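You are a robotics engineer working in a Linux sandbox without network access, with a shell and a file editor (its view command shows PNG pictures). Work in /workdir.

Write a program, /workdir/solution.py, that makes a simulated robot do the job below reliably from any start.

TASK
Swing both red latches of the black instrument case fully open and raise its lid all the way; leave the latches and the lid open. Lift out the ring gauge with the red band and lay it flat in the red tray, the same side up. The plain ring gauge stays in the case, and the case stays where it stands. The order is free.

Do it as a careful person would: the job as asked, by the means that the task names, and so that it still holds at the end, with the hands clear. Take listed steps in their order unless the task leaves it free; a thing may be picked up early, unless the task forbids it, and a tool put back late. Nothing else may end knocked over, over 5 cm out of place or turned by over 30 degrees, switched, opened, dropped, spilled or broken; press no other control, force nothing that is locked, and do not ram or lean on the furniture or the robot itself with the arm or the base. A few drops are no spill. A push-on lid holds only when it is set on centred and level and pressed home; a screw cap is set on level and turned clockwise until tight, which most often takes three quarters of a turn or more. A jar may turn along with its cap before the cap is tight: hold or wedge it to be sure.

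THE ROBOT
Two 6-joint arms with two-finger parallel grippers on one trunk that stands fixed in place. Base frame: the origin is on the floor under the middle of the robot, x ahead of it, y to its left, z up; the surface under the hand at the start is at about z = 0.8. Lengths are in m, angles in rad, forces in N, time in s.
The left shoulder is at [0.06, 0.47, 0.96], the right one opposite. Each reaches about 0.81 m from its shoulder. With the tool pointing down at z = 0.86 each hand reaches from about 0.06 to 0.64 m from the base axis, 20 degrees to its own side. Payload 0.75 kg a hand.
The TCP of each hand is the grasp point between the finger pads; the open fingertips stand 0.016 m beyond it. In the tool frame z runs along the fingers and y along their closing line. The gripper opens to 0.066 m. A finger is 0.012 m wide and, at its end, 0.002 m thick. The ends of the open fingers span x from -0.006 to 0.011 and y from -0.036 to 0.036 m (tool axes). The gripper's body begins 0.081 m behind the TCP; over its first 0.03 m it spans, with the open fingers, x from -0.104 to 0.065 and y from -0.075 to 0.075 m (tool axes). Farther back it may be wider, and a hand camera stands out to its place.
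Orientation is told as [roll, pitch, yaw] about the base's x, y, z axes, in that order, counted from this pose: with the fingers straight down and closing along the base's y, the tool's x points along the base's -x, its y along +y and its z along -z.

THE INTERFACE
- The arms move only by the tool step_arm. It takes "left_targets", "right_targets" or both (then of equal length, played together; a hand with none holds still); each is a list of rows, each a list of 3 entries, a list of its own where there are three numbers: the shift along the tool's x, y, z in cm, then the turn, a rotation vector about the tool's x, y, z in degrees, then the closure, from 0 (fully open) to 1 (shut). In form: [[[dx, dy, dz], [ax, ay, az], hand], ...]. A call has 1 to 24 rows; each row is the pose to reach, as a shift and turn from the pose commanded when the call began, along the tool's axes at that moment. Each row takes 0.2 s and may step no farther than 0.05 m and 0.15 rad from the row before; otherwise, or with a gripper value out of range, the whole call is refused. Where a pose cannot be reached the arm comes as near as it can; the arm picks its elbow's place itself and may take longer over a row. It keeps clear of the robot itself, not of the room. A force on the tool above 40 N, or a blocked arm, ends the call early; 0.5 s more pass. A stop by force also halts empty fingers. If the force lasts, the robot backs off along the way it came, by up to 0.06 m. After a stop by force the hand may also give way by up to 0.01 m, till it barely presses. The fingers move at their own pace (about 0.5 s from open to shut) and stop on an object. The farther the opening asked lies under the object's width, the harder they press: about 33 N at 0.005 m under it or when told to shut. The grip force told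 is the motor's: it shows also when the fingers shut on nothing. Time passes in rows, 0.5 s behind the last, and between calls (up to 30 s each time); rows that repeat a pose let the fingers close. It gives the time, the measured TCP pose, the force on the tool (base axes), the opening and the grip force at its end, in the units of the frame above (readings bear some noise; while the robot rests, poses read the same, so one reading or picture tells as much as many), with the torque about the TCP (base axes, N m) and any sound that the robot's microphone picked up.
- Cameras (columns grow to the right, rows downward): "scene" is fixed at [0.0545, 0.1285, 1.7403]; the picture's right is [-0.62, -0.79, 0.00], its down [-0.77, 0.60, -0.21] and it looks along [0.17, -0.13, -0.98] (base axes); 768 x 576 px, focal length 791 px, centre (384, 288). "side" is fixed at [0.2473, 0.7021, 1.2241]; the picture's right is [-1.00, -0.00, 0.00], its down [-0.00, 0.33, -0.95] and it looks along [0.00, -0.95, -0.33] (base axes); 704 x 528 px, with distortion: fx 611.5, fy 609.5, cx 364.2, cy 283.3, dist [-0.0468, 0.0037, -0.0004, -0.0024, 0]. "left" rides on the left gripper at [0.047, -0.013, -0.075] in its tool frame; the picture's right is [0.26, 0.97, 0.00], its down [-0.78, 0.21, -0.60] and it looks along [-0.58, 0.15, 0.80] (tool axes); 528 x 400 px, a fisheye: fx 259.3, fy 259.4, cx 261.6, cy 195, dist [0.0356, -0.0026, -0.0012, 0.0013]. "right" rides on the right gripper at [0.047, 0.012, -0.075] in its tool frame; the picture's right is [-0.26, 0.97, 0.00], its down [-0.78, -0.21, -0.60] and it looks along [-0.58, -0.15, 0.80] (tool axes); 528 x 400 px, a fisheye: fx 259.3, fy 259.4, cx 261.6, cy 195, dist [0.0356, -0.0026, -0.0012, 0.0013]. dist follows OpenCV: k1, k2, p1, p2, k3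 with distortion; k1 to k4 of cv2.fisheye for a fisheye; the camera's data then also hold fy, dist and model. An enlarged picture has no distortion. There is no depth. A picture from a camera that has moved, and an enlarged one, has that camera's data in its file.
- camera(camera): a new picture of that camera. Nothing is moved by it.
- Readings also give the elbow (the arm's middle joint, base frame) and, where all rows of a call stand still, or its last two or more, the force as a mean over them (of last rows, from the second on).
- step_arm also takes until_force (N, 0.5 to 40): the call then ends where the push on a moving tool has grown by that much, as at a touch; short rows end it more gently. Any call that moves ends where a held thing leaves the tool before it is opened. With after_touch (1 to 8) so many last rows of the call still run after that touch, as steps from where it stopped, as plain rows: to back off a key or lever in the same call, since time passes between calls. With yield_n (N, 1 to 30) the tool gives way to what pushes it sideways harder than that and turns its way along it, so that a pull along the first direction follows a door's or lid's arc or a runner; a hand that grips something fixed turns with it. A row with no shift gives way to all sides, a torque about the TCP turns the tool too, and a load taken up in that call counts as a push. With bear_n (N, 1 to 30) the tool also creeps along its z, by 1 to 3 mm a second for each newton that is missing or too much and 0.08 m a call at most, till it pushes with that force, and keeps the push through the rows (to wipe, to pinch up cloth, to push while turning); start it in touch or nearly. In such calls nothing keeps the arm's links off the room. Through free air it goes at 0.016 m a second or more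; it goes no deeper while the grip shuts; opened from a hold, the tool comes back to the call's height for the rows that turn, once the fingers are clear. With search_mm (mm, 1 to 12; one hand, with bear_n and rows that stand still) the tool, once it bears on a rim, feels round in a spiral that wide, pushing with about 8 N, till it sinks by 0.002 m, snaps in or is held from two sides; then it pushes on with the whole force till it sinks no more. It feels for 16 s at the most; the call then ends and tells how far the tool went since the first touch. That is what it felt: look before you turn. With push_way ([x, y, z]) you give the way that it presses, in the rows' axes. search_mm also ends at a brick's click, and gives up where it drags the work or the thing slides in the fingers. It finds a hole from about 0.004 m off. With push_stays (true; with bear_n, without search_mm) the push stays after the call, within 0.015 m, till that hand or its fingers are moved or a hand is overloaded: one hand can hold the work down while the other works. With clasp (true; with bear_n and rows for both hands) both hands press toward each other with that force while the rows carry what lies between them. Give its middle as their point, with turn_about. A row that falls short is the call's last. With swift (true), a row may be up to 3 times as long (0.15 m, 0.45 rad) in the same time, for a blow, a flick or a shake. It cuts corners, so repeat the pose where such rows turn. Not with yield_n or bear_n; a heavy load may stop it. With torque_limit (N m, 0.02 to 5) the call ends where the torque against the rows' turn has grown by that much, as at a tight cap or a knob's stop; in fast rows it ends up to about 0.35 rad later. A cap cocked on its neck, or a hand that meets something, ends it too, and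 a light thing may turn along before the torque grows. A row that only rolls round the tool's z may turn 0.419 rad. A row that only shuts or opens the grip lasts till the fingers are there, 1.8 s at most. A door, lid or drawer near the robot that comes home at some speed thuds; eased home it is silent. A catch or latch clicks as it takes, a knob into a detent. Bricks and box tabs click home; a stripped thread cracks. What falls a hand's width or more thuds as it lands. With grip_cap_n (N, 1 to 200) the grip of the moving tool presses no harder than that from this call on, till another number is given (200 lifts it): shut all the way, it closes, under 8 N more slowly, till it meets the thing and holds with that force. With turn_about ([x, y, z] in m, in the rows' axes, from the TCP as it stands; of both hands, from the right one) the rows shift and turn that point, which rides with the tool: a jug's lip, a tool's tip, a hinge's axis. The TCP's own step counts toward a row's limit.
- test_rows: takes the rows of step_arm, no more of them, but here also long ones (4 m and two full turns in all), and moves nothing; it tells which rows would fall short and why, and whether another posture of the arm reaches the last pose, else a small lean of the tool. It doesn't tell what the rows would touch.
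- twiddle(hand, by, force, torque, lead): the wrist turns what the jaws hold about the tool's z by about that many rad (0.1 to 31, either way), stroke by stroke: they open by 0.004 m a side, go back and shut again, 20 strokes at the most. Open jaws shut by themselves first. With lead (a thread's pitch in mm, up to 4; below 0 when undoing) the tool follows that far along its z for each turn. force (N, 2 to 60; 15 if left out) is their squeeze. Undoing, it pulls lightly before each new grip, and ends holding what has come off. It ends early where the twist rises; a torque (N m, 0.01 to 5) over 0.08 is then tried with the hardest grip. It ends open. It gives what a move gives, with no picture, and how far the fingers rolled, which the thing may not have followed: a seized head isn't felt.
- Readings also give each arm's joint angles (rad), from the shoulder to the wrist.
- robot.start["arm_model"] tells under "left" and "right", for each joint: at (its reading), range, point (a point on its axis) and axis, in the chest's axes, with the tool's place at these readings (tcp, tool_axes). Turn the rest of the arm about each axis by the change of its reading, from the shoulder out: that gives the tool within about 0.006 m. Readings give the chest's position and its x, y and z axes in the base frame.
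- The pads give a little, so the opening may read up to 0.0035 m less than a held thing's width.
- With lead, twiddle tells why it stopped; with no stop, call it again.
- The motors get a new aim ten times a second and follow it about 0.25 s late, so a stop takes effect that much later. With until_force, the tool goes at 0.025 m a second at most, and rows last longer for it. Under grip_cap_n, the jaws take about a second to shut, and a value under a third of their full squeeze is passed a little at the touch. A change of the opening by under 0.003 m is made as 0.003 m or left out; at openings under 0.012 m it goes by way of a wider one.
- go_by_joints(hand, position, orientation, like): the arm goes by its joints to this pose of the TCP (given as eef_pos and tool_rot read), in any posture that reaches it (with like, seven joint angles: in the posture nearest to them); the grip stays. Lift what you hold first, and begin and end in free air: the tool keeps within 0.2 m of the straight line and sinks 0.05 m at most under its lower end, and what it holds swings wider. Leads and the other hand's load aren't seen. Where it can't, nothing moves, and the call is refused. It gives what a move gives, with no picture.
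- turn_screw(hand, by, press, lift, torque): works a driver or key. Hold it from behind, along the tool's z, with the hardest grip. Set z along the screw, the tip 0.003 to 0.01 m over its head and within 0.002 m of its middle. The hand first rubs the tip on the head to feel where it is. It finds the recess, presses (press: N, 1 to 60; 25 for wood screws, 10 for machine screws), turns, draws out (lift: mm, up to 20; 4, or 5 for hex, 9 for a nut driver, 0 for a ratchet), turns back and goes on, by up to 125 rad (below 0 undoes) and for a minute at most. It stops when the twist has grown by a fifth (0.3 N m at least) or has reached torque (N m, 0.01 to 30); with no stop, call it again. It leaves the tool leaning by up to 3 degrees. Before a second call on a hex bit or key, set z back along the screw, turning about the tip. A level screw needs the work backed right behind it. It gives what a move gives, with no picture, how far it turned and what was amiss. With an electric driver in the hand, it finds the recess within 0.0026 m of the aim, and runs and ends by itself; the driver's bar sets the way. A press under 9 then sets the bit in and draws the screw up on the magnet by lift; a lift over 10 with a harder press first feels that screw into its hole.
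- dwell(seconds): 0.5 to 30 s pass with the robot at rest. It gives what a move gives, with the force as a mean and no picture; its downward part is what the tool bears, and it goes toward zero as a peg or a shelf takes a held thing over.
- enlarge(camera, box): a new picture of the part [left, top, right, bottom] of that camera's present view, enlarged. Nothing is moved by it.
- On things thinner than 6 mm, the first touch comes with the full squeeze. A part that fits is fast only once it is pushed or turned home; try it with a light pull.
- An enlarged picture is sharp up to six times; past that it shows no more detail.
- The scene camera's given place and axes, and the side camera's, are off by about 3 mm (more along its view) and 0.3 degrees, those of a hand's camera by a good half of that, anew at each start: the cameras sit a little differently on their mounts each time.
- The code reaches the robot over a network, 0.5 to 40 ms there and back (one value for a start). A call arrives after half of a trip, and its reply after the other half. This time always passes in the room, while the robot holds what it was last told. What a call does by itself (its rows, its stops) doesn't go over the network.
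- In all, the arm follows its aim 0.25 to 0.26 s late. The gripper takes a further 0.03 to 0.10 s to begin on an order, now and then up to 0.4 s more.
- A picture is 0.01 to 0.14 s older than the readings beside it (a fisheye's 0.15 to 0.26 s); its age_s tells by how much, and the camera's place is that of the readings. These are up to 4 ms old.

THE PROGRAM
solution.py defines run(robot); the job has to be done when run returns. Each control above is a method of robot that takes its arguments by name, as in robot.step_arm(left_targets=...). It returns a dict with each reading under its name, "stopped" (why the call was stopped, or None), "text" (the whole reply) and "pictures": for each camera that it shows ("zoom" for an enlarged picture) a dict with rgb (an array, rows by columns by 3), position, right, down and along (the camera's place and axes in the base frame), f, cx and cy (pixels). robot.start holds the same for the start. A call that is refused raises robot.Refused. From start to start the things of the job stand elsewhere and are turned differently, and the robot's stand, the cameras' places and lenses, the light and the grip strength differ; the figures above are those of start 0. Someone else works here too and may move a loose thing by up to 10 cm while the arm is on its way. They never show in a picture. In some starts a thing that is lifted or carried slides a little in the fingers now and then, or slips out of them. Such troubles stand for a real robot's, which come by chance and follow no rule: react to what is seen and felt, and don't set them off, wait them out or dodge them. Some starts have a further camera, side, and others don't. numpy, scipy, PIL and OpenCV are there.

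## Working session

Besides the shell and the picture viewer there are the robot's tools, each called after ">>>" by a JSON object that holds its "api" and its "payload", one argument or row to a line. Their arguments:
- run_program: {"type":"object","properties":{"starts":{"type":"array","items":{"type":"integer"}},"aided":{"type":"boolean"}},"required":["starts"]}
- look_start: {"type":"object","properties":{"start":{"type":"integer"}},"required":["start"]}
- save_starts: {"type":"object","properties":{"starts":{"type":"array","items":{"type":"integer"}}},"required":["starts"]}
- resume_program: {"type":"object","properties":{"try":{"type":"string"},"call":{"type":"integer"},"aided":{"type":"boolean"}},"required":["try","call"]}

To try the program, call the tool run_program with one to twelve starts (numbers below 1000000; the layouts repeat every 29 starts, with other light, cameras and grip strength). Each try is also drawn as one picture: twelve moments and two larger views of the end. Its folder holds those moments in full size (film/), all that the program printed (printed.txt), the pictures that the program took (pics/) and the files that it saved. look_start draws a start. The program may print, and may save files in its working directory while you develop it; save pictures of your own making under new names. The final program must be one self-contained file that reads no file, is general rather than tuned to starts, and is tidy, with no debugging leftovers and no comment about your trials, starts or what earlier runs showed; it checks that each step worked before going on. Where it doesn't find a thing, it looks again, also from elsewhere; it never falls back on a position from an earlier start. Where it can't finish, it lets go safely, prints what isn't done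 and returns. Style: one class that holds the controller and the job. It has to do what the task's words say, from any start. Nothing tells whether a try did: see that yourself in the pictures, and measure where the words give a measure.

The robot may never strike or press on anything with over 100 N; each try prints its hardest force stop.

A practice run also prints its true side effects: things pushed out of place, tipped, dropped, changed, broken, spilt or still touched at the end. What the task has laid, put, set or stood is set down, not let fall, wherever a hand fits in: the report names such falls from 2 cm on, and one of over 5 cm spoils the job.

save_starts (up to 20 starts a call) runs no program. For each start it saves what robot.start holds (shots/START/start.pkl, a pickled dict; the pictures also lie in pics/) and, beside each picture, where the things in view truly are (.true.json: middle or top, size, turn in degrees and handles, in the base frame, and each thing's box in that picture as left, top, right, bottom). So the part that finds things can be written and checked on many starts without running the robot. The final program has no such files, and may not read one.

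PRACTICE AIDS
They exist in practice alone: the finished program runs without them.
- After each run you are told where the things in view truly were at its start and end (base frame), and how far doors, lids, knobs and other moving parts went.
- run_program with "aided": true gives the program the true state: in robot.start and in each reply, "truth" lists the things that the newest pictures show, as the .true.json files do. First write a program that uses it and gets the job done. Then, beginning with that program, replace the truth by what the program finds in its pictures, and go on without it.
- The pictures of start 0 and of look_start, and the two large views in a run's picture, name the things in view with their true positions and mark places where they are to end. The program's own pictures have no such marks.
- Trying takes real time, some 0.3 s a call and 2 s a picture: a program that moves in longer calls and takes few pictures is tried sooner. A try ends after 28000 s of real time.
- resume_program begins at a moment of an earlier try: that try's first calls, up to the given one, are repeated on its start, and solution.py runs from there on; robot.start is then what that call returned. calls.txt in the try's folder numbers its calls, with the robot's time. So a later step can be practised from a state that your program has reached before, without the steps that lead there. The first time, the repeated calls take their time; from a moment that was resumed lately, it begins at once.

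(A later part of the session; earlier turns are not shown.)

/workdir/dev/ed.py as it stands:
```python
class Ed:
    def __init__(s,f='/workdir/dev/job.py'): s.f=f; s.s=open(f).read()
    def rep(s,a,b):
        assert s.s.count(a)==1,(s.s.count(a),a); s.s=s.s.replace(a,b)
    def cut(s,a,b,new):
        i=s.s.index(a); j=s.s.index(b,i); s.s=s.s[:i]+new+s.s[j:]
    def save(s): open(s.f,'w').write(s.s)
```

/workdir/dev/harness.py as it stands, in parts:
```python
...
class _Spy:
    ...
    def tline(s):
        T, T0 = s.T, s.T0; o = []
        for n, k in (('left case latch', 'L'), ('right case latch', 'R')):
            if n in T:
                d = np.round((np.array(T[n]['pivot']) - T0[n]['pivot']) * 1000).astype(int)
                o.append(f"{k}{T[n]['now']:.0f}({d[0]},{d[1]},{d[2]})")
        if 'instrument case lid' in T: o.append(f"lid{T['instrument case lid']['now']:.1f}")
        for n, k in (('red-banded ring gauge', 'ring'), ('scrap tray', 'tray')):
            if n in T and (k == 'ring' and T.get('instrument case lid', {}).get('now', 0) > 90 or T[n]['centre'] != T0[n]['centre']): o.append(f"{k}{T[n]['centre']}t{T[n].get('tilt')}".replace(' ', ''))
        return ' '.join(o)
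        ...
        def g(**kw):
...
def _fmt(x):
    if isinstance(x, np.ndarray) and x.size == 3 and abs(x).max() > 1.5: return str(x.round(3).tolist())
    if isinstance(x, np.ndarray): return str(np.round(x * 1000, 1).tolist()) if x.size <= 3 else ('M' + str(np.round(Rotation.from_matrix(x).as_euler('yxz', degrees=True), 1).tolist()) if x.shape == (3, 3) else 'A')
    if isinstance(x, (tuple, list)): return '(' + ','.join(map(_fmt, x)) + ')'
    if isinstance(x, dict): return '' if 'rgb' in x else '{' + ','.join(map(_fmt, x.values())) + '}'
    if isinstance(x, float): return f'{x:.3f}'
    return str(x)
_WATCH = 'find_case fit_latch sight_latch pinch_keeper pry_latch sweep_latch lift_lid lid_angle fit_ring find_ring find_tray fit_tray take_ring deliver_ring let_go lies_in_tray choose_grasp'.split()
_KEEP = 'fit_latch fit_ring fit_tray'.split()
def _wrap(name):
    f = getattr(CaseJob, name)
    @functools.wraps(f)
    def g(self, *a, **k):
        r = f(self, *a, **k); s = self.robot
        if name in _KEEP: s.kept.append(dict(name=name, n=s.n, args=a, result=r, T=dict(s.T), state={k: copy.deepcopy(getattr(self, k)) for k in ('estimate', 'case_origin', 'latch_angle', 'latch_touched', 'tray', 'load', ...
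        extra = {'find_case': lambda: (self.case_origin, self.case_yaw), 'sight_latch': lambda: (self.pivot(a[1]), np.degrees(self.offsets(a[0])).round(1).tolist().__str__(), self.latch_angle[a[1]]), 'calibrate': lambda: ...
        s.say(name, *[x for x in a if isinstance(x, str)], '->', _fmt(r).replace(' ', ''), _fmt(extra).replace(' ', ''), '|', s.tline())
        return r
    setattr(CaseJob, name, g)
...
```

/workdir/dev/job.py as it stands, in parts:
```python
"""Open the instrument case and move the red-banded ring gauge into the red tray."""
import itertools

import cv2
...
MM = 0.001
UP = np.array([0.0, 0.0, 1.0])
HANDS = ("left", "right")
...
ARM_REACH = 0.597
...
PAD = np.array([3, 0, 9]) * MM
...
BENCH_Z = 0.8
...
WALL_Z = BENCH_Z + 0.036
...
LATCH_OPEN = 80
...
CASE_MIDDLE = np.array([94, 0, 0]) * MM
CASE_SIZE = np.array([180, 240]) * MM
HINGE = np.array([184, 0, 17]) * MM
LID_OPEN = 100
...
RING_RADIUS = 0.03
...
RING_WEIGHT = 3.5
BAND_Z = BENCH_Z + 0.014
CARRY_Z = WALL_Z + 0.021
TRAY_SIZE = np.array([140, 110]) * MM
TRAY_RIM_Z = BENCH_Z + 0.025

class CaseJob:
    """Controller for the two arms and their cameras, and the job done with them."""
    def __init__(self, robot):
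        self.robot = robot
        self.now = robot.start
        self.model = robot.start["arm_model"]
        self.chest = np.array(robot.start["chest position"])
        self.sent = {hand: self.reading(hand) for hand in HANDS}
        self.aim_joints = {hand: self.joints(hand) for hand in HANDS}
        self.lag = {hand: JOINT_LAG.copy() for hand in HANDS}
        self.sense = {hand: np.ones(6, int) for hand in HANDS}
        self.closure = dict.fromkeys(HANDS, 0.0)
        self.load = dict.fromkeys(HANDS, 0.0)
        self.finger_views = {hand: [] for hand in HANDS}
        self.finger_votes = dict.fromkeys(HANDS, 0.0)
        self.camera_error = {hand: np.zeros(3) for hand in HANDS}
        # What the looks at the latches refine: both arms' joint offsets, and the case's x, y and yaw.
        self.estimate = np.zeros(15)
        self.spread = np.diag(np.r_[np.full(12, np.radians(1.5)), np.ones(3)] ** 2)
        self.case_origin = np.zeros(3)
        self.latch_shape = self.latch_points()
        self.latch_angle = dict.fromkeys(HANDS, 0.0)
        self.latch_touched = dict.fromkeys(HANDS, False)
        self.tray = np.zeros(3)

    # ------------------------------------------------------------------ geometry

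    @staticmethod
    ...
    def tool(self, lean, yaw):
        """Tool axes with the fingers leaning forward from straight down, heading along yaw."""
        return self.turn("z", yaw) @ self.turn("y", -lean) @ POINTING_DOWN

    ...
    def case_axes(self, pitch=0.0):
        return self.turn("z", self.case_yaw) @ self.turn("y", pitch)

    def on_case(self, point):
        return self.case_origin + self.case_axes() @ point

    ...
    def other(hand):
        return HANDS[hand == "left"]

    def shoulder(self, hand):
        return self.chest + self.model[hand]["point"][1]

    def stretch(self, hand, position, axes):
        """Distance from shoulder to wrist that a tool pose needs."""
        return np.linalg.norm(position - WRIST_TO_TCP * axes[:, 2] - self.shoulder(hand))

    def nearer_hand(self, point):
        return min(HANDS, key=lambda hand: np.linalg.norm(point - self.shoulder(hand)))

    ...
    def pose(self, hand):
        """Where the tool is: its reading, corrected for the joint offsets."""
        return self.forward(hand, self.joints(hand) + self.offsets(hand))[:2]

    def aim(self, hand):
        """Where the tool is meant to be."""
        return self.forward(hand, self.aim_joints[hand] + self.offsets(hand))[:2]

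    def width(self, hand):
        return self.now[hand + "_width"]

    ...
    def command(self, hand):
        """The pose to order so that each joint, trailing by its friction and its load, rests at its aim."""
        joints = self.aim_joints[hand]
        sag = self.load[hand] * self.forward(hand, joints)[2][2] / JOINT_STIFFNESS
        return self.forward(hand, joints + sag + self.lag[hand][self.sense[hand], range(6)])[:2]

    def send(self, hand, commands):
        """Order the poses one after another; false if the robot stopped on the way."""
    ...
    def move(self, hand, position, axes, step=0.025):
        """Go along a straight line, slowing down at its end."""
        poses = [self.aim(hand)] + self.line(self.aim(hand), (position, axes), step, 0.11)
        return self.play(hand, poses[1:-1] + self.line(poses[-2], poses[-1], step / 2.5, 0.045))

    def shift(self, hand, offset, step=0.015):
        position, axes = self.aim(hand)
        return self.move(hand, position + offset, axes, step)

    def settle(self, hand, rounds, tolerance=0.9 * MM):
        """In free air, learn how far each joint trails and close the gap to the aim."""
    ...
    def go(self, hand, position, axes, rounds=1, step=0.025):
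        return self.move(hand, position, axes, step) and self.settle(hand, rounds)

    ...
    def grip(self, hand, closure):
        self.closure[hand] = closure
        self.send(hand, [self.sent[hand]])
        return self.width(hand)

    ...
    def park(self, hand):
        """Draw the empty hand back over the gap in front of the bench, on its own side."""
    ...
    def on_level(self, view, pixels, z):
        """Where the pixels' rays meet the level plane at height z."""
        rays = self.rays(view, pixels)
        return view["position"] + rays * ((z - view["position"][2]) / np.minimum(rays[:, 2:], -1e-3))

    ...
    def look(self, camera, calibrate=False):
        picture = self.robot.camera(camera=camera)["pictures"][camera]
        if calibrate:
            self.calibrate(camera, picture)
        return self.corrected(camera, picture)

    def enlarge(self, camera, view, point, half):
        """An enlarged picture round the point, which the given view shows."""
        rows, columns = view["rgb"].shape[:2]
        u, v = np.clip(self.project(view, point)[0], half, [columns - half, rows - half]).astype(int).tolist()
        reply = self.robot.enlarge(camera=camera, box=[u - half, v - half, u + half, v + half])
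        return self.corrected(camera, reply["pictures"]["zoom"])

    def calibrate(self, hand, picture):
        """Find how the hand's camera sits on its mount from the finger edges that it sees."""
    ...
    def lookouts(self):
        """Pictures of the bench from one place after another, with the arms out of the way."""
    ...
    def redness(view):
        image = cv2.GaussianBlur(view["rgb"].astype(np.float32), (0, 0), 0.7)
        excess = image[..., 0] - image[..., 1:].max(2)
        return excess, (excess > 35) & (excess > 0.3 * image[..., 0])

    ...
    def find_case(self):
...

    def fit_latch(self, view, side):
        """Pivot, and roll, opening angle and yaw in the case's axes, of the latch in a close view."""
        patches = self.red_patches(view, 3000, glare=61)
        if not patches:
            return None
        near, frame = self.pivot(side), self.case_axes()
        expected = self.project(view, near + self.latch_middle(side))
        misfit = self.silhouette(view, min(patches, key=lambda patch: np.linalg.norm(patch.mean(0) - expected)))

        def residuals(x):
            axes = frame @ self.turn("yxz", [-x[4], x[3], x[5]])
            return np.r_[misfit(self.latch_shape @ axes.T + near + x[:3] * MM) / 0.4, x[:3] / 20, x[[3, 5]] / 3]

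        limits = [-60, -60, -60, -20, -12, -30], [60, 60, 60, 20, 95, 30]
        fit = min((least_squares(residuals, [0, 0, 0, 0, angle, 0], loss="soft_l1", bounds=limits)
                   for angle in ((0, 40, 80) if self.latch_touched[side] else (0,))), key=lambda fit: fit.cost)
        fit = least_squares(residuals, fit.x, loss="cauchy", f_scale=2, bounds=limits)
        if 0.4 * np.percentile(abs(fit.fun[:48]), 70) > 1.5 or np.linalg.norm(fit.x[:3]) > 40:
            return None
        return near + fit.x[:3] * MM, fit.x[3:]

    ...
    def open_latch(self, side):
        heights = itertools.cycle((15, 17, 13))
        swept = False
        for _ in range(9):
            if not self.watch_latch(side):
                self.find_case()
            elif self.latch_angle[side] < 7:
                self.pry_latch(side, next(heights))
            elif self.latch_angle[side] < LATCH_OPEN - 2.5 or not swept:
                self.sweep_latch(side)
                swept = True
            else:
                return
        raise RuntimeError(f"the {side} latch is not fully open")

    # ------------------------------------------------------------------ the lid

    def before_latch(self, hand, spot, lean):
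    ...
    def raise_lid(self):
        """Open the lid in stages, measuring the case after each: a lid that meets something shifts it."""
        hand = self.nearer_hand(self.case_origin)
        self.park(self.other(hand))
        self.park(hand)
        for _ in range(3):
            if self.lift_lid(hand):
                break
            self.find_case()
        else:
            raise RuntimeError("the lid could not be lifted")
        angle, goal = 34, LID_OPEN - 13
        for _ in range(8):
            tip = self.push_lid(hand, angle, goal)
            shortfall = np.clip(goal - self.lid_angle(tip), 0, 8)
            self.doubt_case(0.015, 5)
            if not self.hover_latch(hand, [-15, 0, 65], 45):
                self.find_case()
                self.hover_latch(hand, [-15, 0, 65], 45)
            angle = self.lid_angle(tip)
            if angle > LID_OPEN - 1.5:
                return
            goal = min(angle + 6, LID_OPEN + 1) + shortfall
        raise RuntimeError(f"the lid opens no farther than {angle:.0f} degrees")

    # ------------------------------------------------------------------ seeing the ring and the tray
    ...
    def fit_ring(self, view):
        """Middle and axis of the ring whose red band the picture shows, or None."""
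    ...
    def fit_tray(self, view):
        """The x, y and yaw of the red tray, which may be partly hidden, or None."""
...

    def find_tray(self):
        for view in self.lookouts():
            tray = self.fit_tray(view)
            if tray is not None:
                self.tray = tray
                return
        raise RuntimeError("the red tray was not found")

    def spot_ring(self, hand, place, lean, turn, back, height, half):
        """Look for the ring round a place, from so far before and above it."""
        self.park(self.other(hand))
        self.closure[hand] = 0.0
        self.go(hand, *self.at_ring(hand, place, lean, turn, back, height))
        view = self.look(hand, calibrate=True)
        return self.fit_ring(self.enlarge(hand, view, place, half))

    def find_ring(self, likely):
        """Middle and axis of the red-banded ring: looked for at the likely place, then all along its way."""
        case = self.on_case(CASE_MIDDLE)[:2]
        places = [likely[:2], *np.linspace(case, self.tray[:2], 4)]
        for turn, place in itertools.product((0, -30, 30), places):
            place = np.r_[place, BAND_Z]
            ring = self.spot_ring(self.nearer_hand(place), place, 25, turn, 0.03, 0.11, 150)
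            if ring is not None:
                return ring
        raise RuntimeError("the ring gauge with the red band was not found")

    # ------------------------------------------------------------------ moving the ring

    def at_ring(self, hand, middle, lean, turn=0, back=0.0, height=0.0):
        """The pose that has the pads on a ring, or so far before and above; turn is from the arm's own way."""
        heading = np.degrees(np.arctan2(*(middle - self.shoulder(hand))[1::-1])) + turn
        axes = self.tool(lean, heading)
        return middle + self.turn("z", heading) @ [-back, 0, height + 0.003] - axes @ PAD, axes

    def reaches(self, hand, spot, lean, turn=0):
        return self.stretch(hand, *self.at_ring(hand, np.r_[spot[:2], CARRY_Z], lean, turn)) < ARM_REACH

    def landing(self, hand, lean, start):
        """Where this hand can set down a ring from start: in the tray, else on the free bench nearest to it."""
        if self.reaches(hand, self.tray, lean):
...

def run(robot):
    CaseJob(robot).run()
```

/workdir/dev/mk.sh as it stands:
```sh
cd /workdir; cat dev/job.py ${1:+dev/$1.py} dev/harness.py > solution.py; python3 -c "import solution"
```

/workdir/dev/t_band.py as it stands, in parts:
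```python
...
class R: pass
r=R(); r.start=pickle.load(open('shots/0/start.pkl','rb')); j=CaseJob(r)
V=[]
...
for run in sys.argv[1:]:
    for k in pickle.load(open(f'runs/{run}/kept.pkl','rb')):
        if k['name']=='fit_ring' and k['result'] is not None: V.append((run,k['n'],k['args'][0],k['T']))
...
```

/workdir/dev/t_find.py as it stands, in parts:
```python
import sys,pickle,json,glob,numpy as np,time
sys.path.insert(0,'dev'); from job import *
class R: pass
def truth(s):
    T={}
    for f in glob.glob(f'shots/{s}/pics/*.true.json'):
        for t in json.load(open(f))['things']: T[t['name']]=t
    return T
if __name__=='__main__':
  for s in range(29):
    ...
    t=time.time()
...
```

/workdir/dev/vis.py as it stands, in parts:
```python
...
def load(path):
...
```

```bash
cd /workdir && python3 - <<'E'
import sys; sys.path.insert(0,'dev')
from ed import Ed
e=Ed()
e.rep('''        fit = least_squares(residuals, np.zeros(5), loss="soft_l1").x
''','''        fit = least_squares(residuals, np.zeros(5), loss="soft_l1", bounds=(-40, 40)).x
''')
e.rep('''    @staticmethod
    def beyond_box(''','''    def fit_disc(self, view):
        """Middle of a ring lying flat in the tray, where it shows as a round hole in the red, or None."""
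        excess, _ = self.redness(view)
        fine = cv2.resize(excess, None, fx=3, fy=3) > 28
        contours, links = cv2.findContours(fine.astype(np.uint8), cv2.RETR_CCOMP, cv2.CHAIN_APPROX_NONE)
        for index, contour in enumerate(contours):
            if links[0, index, 3] >= 0 and len(contour) > 200:
                rim = self.on_level(view, (contour[:, 0] - 1) / 3, BAND_Z + 0.007)[:, :2]
                middle = np.linalg.lstsq(np.c_[2 * rim, np.ones(len(rim))], (rim ** 2).sum(1), rcond=None)[0][:2]
                radii = np.linalg.norm(rim - middle, axis=1)
                self.last = (radii.mean().round(4), radii.std().round(4))
                if abs(radii.mean() - RING_RADIUS) < 3 * MM and radii.std() < 1.2 * MM:
                    return np.r_[middle, BAND_Z]
        return None

    @staticmethod
    def beyond_box(''')
e.save()
E
cat > dev/t_disc.py <<'E'
import pickle,sys,glob,numpy as np
sys.path.insert(0,'dev')
from job import *
class R: pass
r=R(); r.start=pickle.load(open('shots/0/start.pkl','rb')); j=CaseJob(r)
for run in sys.argv[1:]:
    for k in pickle.load(open(f'runs/{run}/kept.pkl','rb')):
        if k['name']=='fit_latch': continue
        j.last=None; v=k['args'][0]; g=j.fit_disc(v); T=k['T']
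        inside=np.linalg.norm(np.subtract(T['red-banded ring gauge']['centre'],T['scrap tray']['centre']))<0.04
        if g is not None or j.last is not None or inside: print(run,k['n'],k['name'],'scene' if v['position'][2]>1.5 else 'hand',inside,None if g is None else np.round((g-T['red-banded ring gauge']['centre'])*1000,1),None if j.last is None else np.array(j.last)*1000)
E
python3 dev/t_disc.py 021_start0 021_start25
```

```text
021_start0 144 fit_tray hand False None [40.9  3.5]
021_start0 153 fit_ring hand True [15.5  0.   1. ] [30.1  0.4]
021_start0 159 fit_ring hand True None None
021_start0 163 fit_ring hand True None None
021_start0 169 fit_ring hand True None None
021_start0 173 fit_ring hand True [15.2 -0.   1. ] [30.1  0.5]
021_start0 177 fit_ring hand True [15.8  3.6  1. ] [30.3  0.5]
021_start0 183 fit_ring hand True None [33.7  2.6]
021_start0 187 fit_ring hand True None [31.9  1.7]
021_start0 193 fit_ring hand True None None
021_start0 196 fit_ring hand True [16.3  3.8  1. ] [30.5  0.5]
021_start0 199 fit_ring hand True [13.8 -5.7  1. ] [29.1  0.3]
021_start0 205 fit_ring hand True None None
021_start0 209 fit_ring hand True None None
021_start0 215 fit_ring hand True None None
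021_start0 219 fit_ring hand True [14.  -6.1  1. ] [29.   0.3]
021_start25 152 fit_tray hand False None [29.9  3.2]
021_start25 161 fit_ring hand True [0.1 1.9 1. ] [29.3  0.2]
021_start25 165 fit_ring hand True None None
021_start25 169 fit_ring hand True None None
021_start25 172 fit_ring hand True [0.3 1.9 1. ] [29.3  0.1]
021_start25 176 fit_ring hand True [-0.1  1.7  1. ] [29.5  0.2]
021_start25 180 fit_ring hand True [-0.1  1.   1. ] [29.3  0.2]
021_start25 184 fit_ring hand True None None
021_start25 188 fit_ring hand True None None
021_start25 192 fit_ring hand True [0.2 1.9 1. ] [29.3  0.3]
021_start25 196 fit_ring hand True [-0.4  1.   1. ] [29.1  0.2]
021_start25 200 fit_ring hand True [0.9 2.6 1. ] [29.7  0.3]
021_start25 204 fit_ring hand True None None
021_start25 208 fit_ring hand True None None
021_start25 212 fit_ring hand True None None
021_start25 216 fit_ring hand True [0.6 2.4 1. ] [29.6  0.3]
```

```bash
cd /workdir && python3 - <<'E'
import sys; sys.path.insert(0,'dev')
from ed import Ed
e=Ed()
e.cut('    def fit_disc(','    @staticmethod\n    def beyond_box(','''    def shows_disc(self, view):
        """Whether a ring lies flat in the tray: it then shows as a round hole of its size in the red."""
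        fine = cv2.resize(self.redness(view)[0], None, fx=3, fy=3) > 28
        contours, links = cv2.findContours(fine.astype(np.uint8), cv2.RETR_CCOMP, cv2.CHAIN_APPROX_NONE)
        for index, contour in enumerate(contours):
            if links[0, index, 3] >= 0 and len(contour) > 200:
                rim = self.on_level(view, (contour[:, 0] - 1) / 3, BAND_Z + 0.007)[:, :2]
                middle = np.linalg.lstsq(np.c_[2 * rim, np.ones(len(rim))], (rim ** 2).sum(1), rcond=None)[0][:2]
                radii = np.linalg.norm(rim - middle, axis=1)
                self.last = (radii.mean().round(4), radii.std().round(4))
                if abs(radii.mean() - RING_RADIUS) < 3 * MM and radii.std() < 1.2 * MM:
                    return True
        return False

''')
e.rep('''        self.tray = np.zeros(3)
''','''        self.tray = np.zeros(3)
        self.hand_shape = self.hand_points()
        self.undone = ["the left latch", "the right latch", "the lid", "the ring gauge"]
''')
e.cut('    def find_tray(','def run(robot):','''    def find_tray(self):
        """Locate the tray; gives the picture that shows it."""
        for view in self.lookouts():
            tray = self.fit_tray(view)
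            if tray is not None:
                self.tray = tray
                return view
        raise RuntimeError("the red tray was not found")

    def view_place(self, hand, place, lean=25, turn=0, back=0.03, height=0.11, half=150):
        """An enlarged picture of a place on the bench, from so far before and above it."""
        self.park(self.other(hand))
        self.closure[hand] = 0.0
        self.go(hand, *self.at_ring(hand, place, lean, turn, back, height))
        return self.enlarge(hand, self.look(hand, calibrate=True), place, half)

    def find_ring(self, likely):
        """Middle and axis of the red-banded ring: looked for at the likely place, then all along its way."""
        places = [likely[:2], *np.linspace(self.on_case(CASE_MIDDLE)[:2], self.tray[:2], 4)]
        for turn, place in itertools.product((0, -40, 40), places):
            place = np.r_[place, BAND_Z]
            ring = self.fit_ring(self.view_place(self.nearer_hand(place), place, turn=turn))
            if ring is not None:
                return ring
        raise RuntimeError("the ring gauge with the red band was not found")

    def ring_in_tray(self):
        if self.shows_disc(self.find_tray()):
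            return True
        place = np.r_[self.tray[:2], BAND_Z]
        return self.shows_disc(self.view_place(self.nearer_hand(place), place))

    # ------------------------------------------------------------------ moving the ring

    @staticmethod
    def hand_points():
        """Points along the edges of the open fingers and of the gripper's body, in the tool's axes."""
        fingers = [(x + slope * back, sign * (y + spread * back), 16 - back)
                   for x, slope in ((7.7, 0.25), (-1.6, -0.34)) for y, spread in ((33, 0), (37, 0.27))
                   for sign in (-1, 1) for back in range(0, 64, 4)]
        body = list(itertools.product(np.linspace(-104, 65, 5), np.linspace(-75, 75, 5), [-81]))
        return np.array(fingers + body) * MM

    def clearance(self, position, axes):
        """How far the open hand stays from the walls of the case and the tray and from the open lid."""
        points = position + self.hand_shape @ axes.T
        gaps = [np.maximum(abs(self.beyond_box(points, middle, yaw, size) + 0.002) - 0.002, points[:, 2] - top)
                for middle, yaw, size, top in ((self.on_case(CASE_MIDDLE), self.case_yaw, CASE_SIZE, WALL_Z),
                                               (self.tray, self.tray[2], TRAY_SIZE, TRAY_RIM_Z))]
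        on_lid = (points - self.on_case(HINGE)) @ self.case_axes(LID_OPEN)
        gaps.append((abs(on_lid - [-0.09, 0, 0.05]) - [0.09, 0.12, 0.05]).max(1))
        return np.min(gaps)

    def at_ring(self, hand, middle, lean, turn=0, back=0.0, height=0.0):
        """The pose that has the pads on a ring, or so far before and above; turn is from the arm's own way."""
        heading = np.degrees(np.arctan2(*(middle - self.shoulder(hand))[1::-1])) + turn
        axes = self.tool(lean, heading)
        return middle + self.turn("z", heading) @ [-back, 0, height + 0.002] - axes @ PAD, axes

    def reaches(self, hand, spot, lean, turn=0):
        return self.stretch(hand, *self.at_ring(hand, np.r_[spot[:2], CARRY_Z], lean, turn)) < ARM_REACH

    def landing(self, hand, lean, start):
        """Where this hand can set down a ring from start: in the tray, else on the free bench nearest to it."""
        if self.reaches(hand, self.tray, lean):
            return self.tray[:2]
        for spot in np.linspace(self.tray[:2], start[:2], 40):
            if (self.reaches(hand, spot, lean) and self.beyond_box(spot, self.tray, self.tray[2], TRAY_SIZE) > 0.06
                    and self.beyond_box(spot, self.on_case(CASE_MIDDLE), self.case_yaw, CASE_SIZE) > 0.06):
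                return spot
        return start[:2]

    def choose_grasp(self, middle, axis, failed):
        """Hand, lean and turn that keep clear of the walls, suit the ring's tilt and bring it toward the tray."""
        def cost(grasp):
            hand, lean, turn = grasp
            poses = [self.at_ring(hand, middle, lean, turn, *standoff) for standoff in ((0, 0), APPROACH)]
            tight = max(6 - min(self.clearance(*pose) for pose in poses) / MM, 0)
            askew = max(abs(axis @ poses[0][1][:, 1]) - 0.08, 0)
            remaining = np.linalg.norm(self.landing(hand, lean, middle) - self.tray[:2])
            return tight + 60 * askew + 30 * remaining + abs(turn) / 30 + abs(lean - 30) / 15 + failed.count(grasp)

        grasps = [grasp for grasp in itertools.product(HANDS, (15, 30, 35, 40), range(-90, 91, 15))
                  if self.reaches(grasp[0], middle, *grasp[1:])]
        if not grasps:
            raise RuntimeError("the ring gauge is out of reach")
        return min(grasps, key=cost)

    def holds_ring(self, hand):
        return abs(self.width(hand) - 2 * RING_RADIUS + 2 * MM) < 4 * MM

    def pads(self, hand):
        position, axes = self.pose(hand)
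        return position + axes @ PAD

    def take_ring(self, middle, hand, lean, turn):
        """Measure the ring from close by, slide the open fingers along its sides and close them."""
        for _ in range(3):
            ring = self.fit_ring(self.view_place(hand, middle, lean, turn, APPROACH[0], 0.04, 110))
            if ring is None:
                return False
            middle, before = ring[0], middle
            if np.linalg.norm(middle - before) < 0.02:
                break
        if (self.go(hand, *self.at_ring(hand, middle, lean, turn, *APPROACH), 3, 0.012)
                and self.move(hand, *self.at_ring(hand, middle, lean, turn), 0.006)
                and np.linalg.norm(self.aim(hand)[0] - self.pose(hand)[0]) < 0.007):
            self.grip(hand, 1.0)
        return self.holds_ring(hand)

    def carry(self, hand, lean, spot, z=CARRY_Z, back=0.0):
        """Bring the held ring over the spot, keeping it level; false if it was lost on the way."""
        if self.move(hand, *self.at_ring(hand, np.r_[spot[:2], z], lean, 0, back), 0.014) and z > TRAY_RIM_Z:
            self.settle(hand, 1, 0.005)
        return self.holds_ring(hand)

    def set_down(self, hand, lean, spot):
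        """Lower the ring till it bears on the spot; false if it meets something higher up."""
        return (self.carry(hand, lean, spot) and self.carry(hand, lean, spot, BENCH_Z + 0.008)
                and self.pads(hand)[2] < TRAY_RIM_Z + 0.004)

    def deliver_ring(self, hand, lean):
        """Lift the held ring just over the walls, follow the tray if that has moved, and set the ring down."""
        start = self.pads(hand)
        goal = self.landing(hand, lean, start)
        self.load[hand] = RING_WEIGHT
        if self.shift(hand, UP * (CARRY_Z - BAND_Z), 0.01):
            self.settle(hand, 2, 0.005)
        if not (self.holds_ring(hand) and self.carry(hand, lean, np.minimum((start[:2] + goal) / 2, [start[0], 1]))):
            return
        for _ in range(5):
            if not self.carry(hand, lean, goal, back=0.025):
                return
            tray = self.fit_tray(self.look(hand))
            if tray is None and np.array_equal(goal, self.tray[:2]):
                break
            if tray is not None:
                self.tray = tray
            goal, before = self.landing(hand, lean, start), goal
            if np.linalg.norm(goal - before) < 0.018 and self.set_down(hand, lean, goal) or not self.holds_ring(hand):
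                return
        self.set_down(hand, lean, start)

    def let_go(self, hand):
        """Take the load off the arm, open the fingers and raise them clear."""
        self.load[hand] = 0.0
        self.send(hand, [self.command(hand)])
        self.grip(hand, 0.0)
        self.shift(hand, UP * 0.05)

    def move_ring(self):
        self.find_tray()
        place, failed = self.on_case(CASE_MIDDLE), []
        for _ in range(8):
            place, axis = self.find_ring(place)
            hand, lean, turn = self.choose_grasp(place, axis, failed)
            taken = self.take_ring(place, hand, lean, turn)
            if taken:
                self.deliver_ring(hand, lean)
                place = self.pads(hand)
            else:
                failed.append((hand, lean, turn))
            self.let_go(hand)
            if taken and self.ring_in_tray():
                self.undone.remove("the ring gauge")
                return
        raise RuntimeError("the ring gauge could not be laid in the tray")

    # ------------------------------------------------------------------ the job

    def run(self):
        try:
            for hand in HANDS:
                self.calibrate(hand, self.robot.start["pictures"][hand])
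            self.find_case()
            last = self.nearer_hand(self.case_origin)
            self.open_latch(self.other(last))
            self.open_latch(last)
            self.raise_lid()
            self.move_ring()
        except (RuntimeError, self.robot.Refused) as trouble:
            print(f"Stopped: {trouble}")
        for hand in HANDS:
            with contextlib.suppress(RuntimeError, self.robot.Refused):
                self.park(hand)
        print("Not done: " + ", ".join(self.undone) if self.undone else "The job is done.")


''')
e.rep("import itertools\n","import contextlib\nimport itertools\n")
e.rep('''CARRY_Z = WALL_Z + 0.021
''','''CARRY_Z = WALL_Z + 0.021
APPROACH = (0.022, 0.012)
''')
e.rep('''            else:
                return
        raise RuntimeError(f"the {side} latch is not fully open")
''','''            else:
                self.undone.remove(f"the {side} latch")
                return
        if self.latch_angle[side] < LATCH_OPEN / 2:
            raise RuntimeError(f"the {side} latch does not open")
''')
e.rep('''            if angle > LID_OPEN - 1.5:
                return
            goal = min(angle + 6, LID_OPEN + 1) + shortfall
        raise RuntimeError(f"the lid opens no farther than {angle:.0f} degrees")
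''','''            if angle > LID_OPEN - 1.2:
                self.undone.remove("the lid")
                return
            goal = min(angle + 7, LID_OPEN + 0.5) + shortfall
        if angle < 80:
            raise RuntimeError("the lid does not open far enough")
''')
e.save()
h=Ed('/workdir/dev/harness.py')
h.cut("_WATCH = ","def _wrap","""_WATCH = 'find_case fit_latch sight_latch pinch_keeper pry_latch sweep_latch lift_lid lid_angle fit_ring fit_tray take_ring set_down deliver_ring shows_disc choose_grasp'.split()
_KEEP = 'fit_latch fit_ring fit_tray shows_disc'.split()
""")
h.rep("'fit_ring': lambda: getattr(self, 'last', ''),","'fit_ring': lambda: getattr(self, 'last', ''), 'shows_disc': lambda: str(np.array(getattr(self, 'last', 0), float) * 1000),")
h.rep("'fit_tray': lambda: str(getattr(self, 'last', ''))","'fit_tray': lambda: _fmt(getattr(self, 'last', ''))")
h.rep("        r = f(self, *a, **k); s = self.robot\n","        if name in _KEEP: self.last = 0\n        r = f(self, *a, **k); s = self.robot\n")
h.save()
E
cat > dev/sm.sh <<'E'
for d in "$@"; do echo "== $d"; grep -v '   \. \|fit_latch\|joints ' $d/dev.txt | sed 's/, /,/g; s/ lid-0.0//; s/sight_latch \([lr]\)[a-z]* \([lr]\)[a-z]* -> True (\[[^]]*\],\[[^]]*\],/see \1 /' | cut -c1-190; done
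E
sh dev/mk.sh; python3 - <<'E'
import pickle,sys,time,numpy as np
sys.path.insert(0,'/workdir/dev')
from job import *
from t_find import truth
class R: pass
r=R()
for s in range(29):
    r.start=pickle.load(open(f'/workdir/shots/{s}/start.pkl','rb')); j=CaseJob(r); T=truth(s)
    j.case_origin=(np.array(T['left case latch']['pivot'])+T['right case latch']['pivot'])/2
    j.tray=np.r_[T['scrap tray']['centre'][:2],T['scrap tray']['yaw']]
    m=j.on_case([0.094,-0.05,-0.005]); t=time.time(); g=j.choose_grasp(m,UP,[])
    l=j.landing(g[0],g[1],m)
    print(s,g,[round(j.clearance(*j.at_ring(g[0],m,*g[1:],*so))*1000,1) for so in ((0,0),APPROACH)],np.round(l-j.tray[:2],3),round(time.time()-t,2),end=' | ' if s%2==0 else '\n')
E
```

```text
0 ('right', 30, 0) [np.float64(10.0), np.float64(6.3)] [0. 0.] 0.14 | 1 ('right', 30, 15) [np.float64(10.9), np.float64(7.3)] [0. 0.] 0.07
2 ('right', 30, 15) [np.float64(12.8), np.float64(7.4)] [0. 0.] 0.13 | 3 ('right', 30, -15) [np.float64(7.2), np.float64(6.0)] [0. 0.] 0.05
4 ('right', 35, 15) [np.float64(9.4), np.float64(7.5)] [0. 0.] 0.06 | 5 ('right', 30, 15) [np.float64(10.1), np.float64(7.3)] [0. 0.] 0.07
6 ('right', 30, 15) [np.float64(11.7), np.float64(7.3)] [0. 0.] 0.12 | 7 ('right', 30, 15) [np.float64(10.1), np.float64(7.3)] [0. 0.] 0.07
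8 ('left', 30, 0) [np.float64(19.7), np.float64(16.2)] [0. 0.] 0.02 | 9 ('right', 30, 15) [np.float64(10.1), np.float64(7.3)] [0. 0.] 0.08
10 ('right', 30, 15) [np.float64(10.5), np.float64(7.3)] [0. 0.] 0.06 | 11 ('right', 30, -15) [np.float64(7.2), np.float64(6.9)] [0. 0.] 0.03
12 ('right', 30, 15) [np.float64(10.1), np.float64(7.2)] [0. 0.] 0.06 | 13 ('right', 30, 15) [np.float64(12.8), np.float64(7.5)] [0. 0.] 0.13
14 ('left', 30, 0) [np.float64(19.6), np.float64(16.2)] [-0.004  0.132] 0.06 | 15 ('right', 30, 15) [np.float64(11.6), np.float64(7.3)] [0. 0.] 0.1
16 ('right', 30, -15) [np.float64(7.2), np.float64(6.5)] [0. 0.] 0.04 | 17 ('left', 30, 0) [np.float64(17.6), np.float64(16.0)] [0. 0.] 0.02
18 ('right', 30, 15) [np.float64(10.4), np.float64(7.3)] [0. 0.] 0.1 | 19 ('right', 30, 15) [np.float64(10.1), np.float64(7.1)] [0. 0.] 0.06
20 ('right', 30, -15) [np.float64(7.2), np.float64(6.3)] [0. 0.] 0.05 | 21 ('right', 30, 0) [np.float64(9.3), np.float64(5.9)] [0. 0.] 0.1
22 ('right', 30, 15) [np.float64(10.1), np.float64(7.3)] [0. 0.] 0.07 | 23 ('right', 30, 15) [np.float64(12.1), np.float64(7.3)] [0. 0.] 0.12
24 ('right', 30, 15) [np.float64(10.1), np.float64(7.3)] [0. 0.] 0.09 | 25 ('right', 30, -15) [np.float64(7.2), np.float64(6.4)] [0. 0.] 0.04
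26 ('right', 30, 15) [np.float64(11.6), np.float64(7.3)] [0. 0.] 0.09 | 27 ('right', 30, -15) [np.float64(7.2), np.float64(7.3)] [0. 0.] 0.02
28 ('right', 30, 15) [np.float64(10.1), np.float64(7.3)] [0. 0.] 0.07 | 
```

```bash
cd /workdir && sed -i 's/tight = max(6 - /tight = max(4 - /' dev/job.py && sh dev/mk.sh
```

```text
(no output)
```

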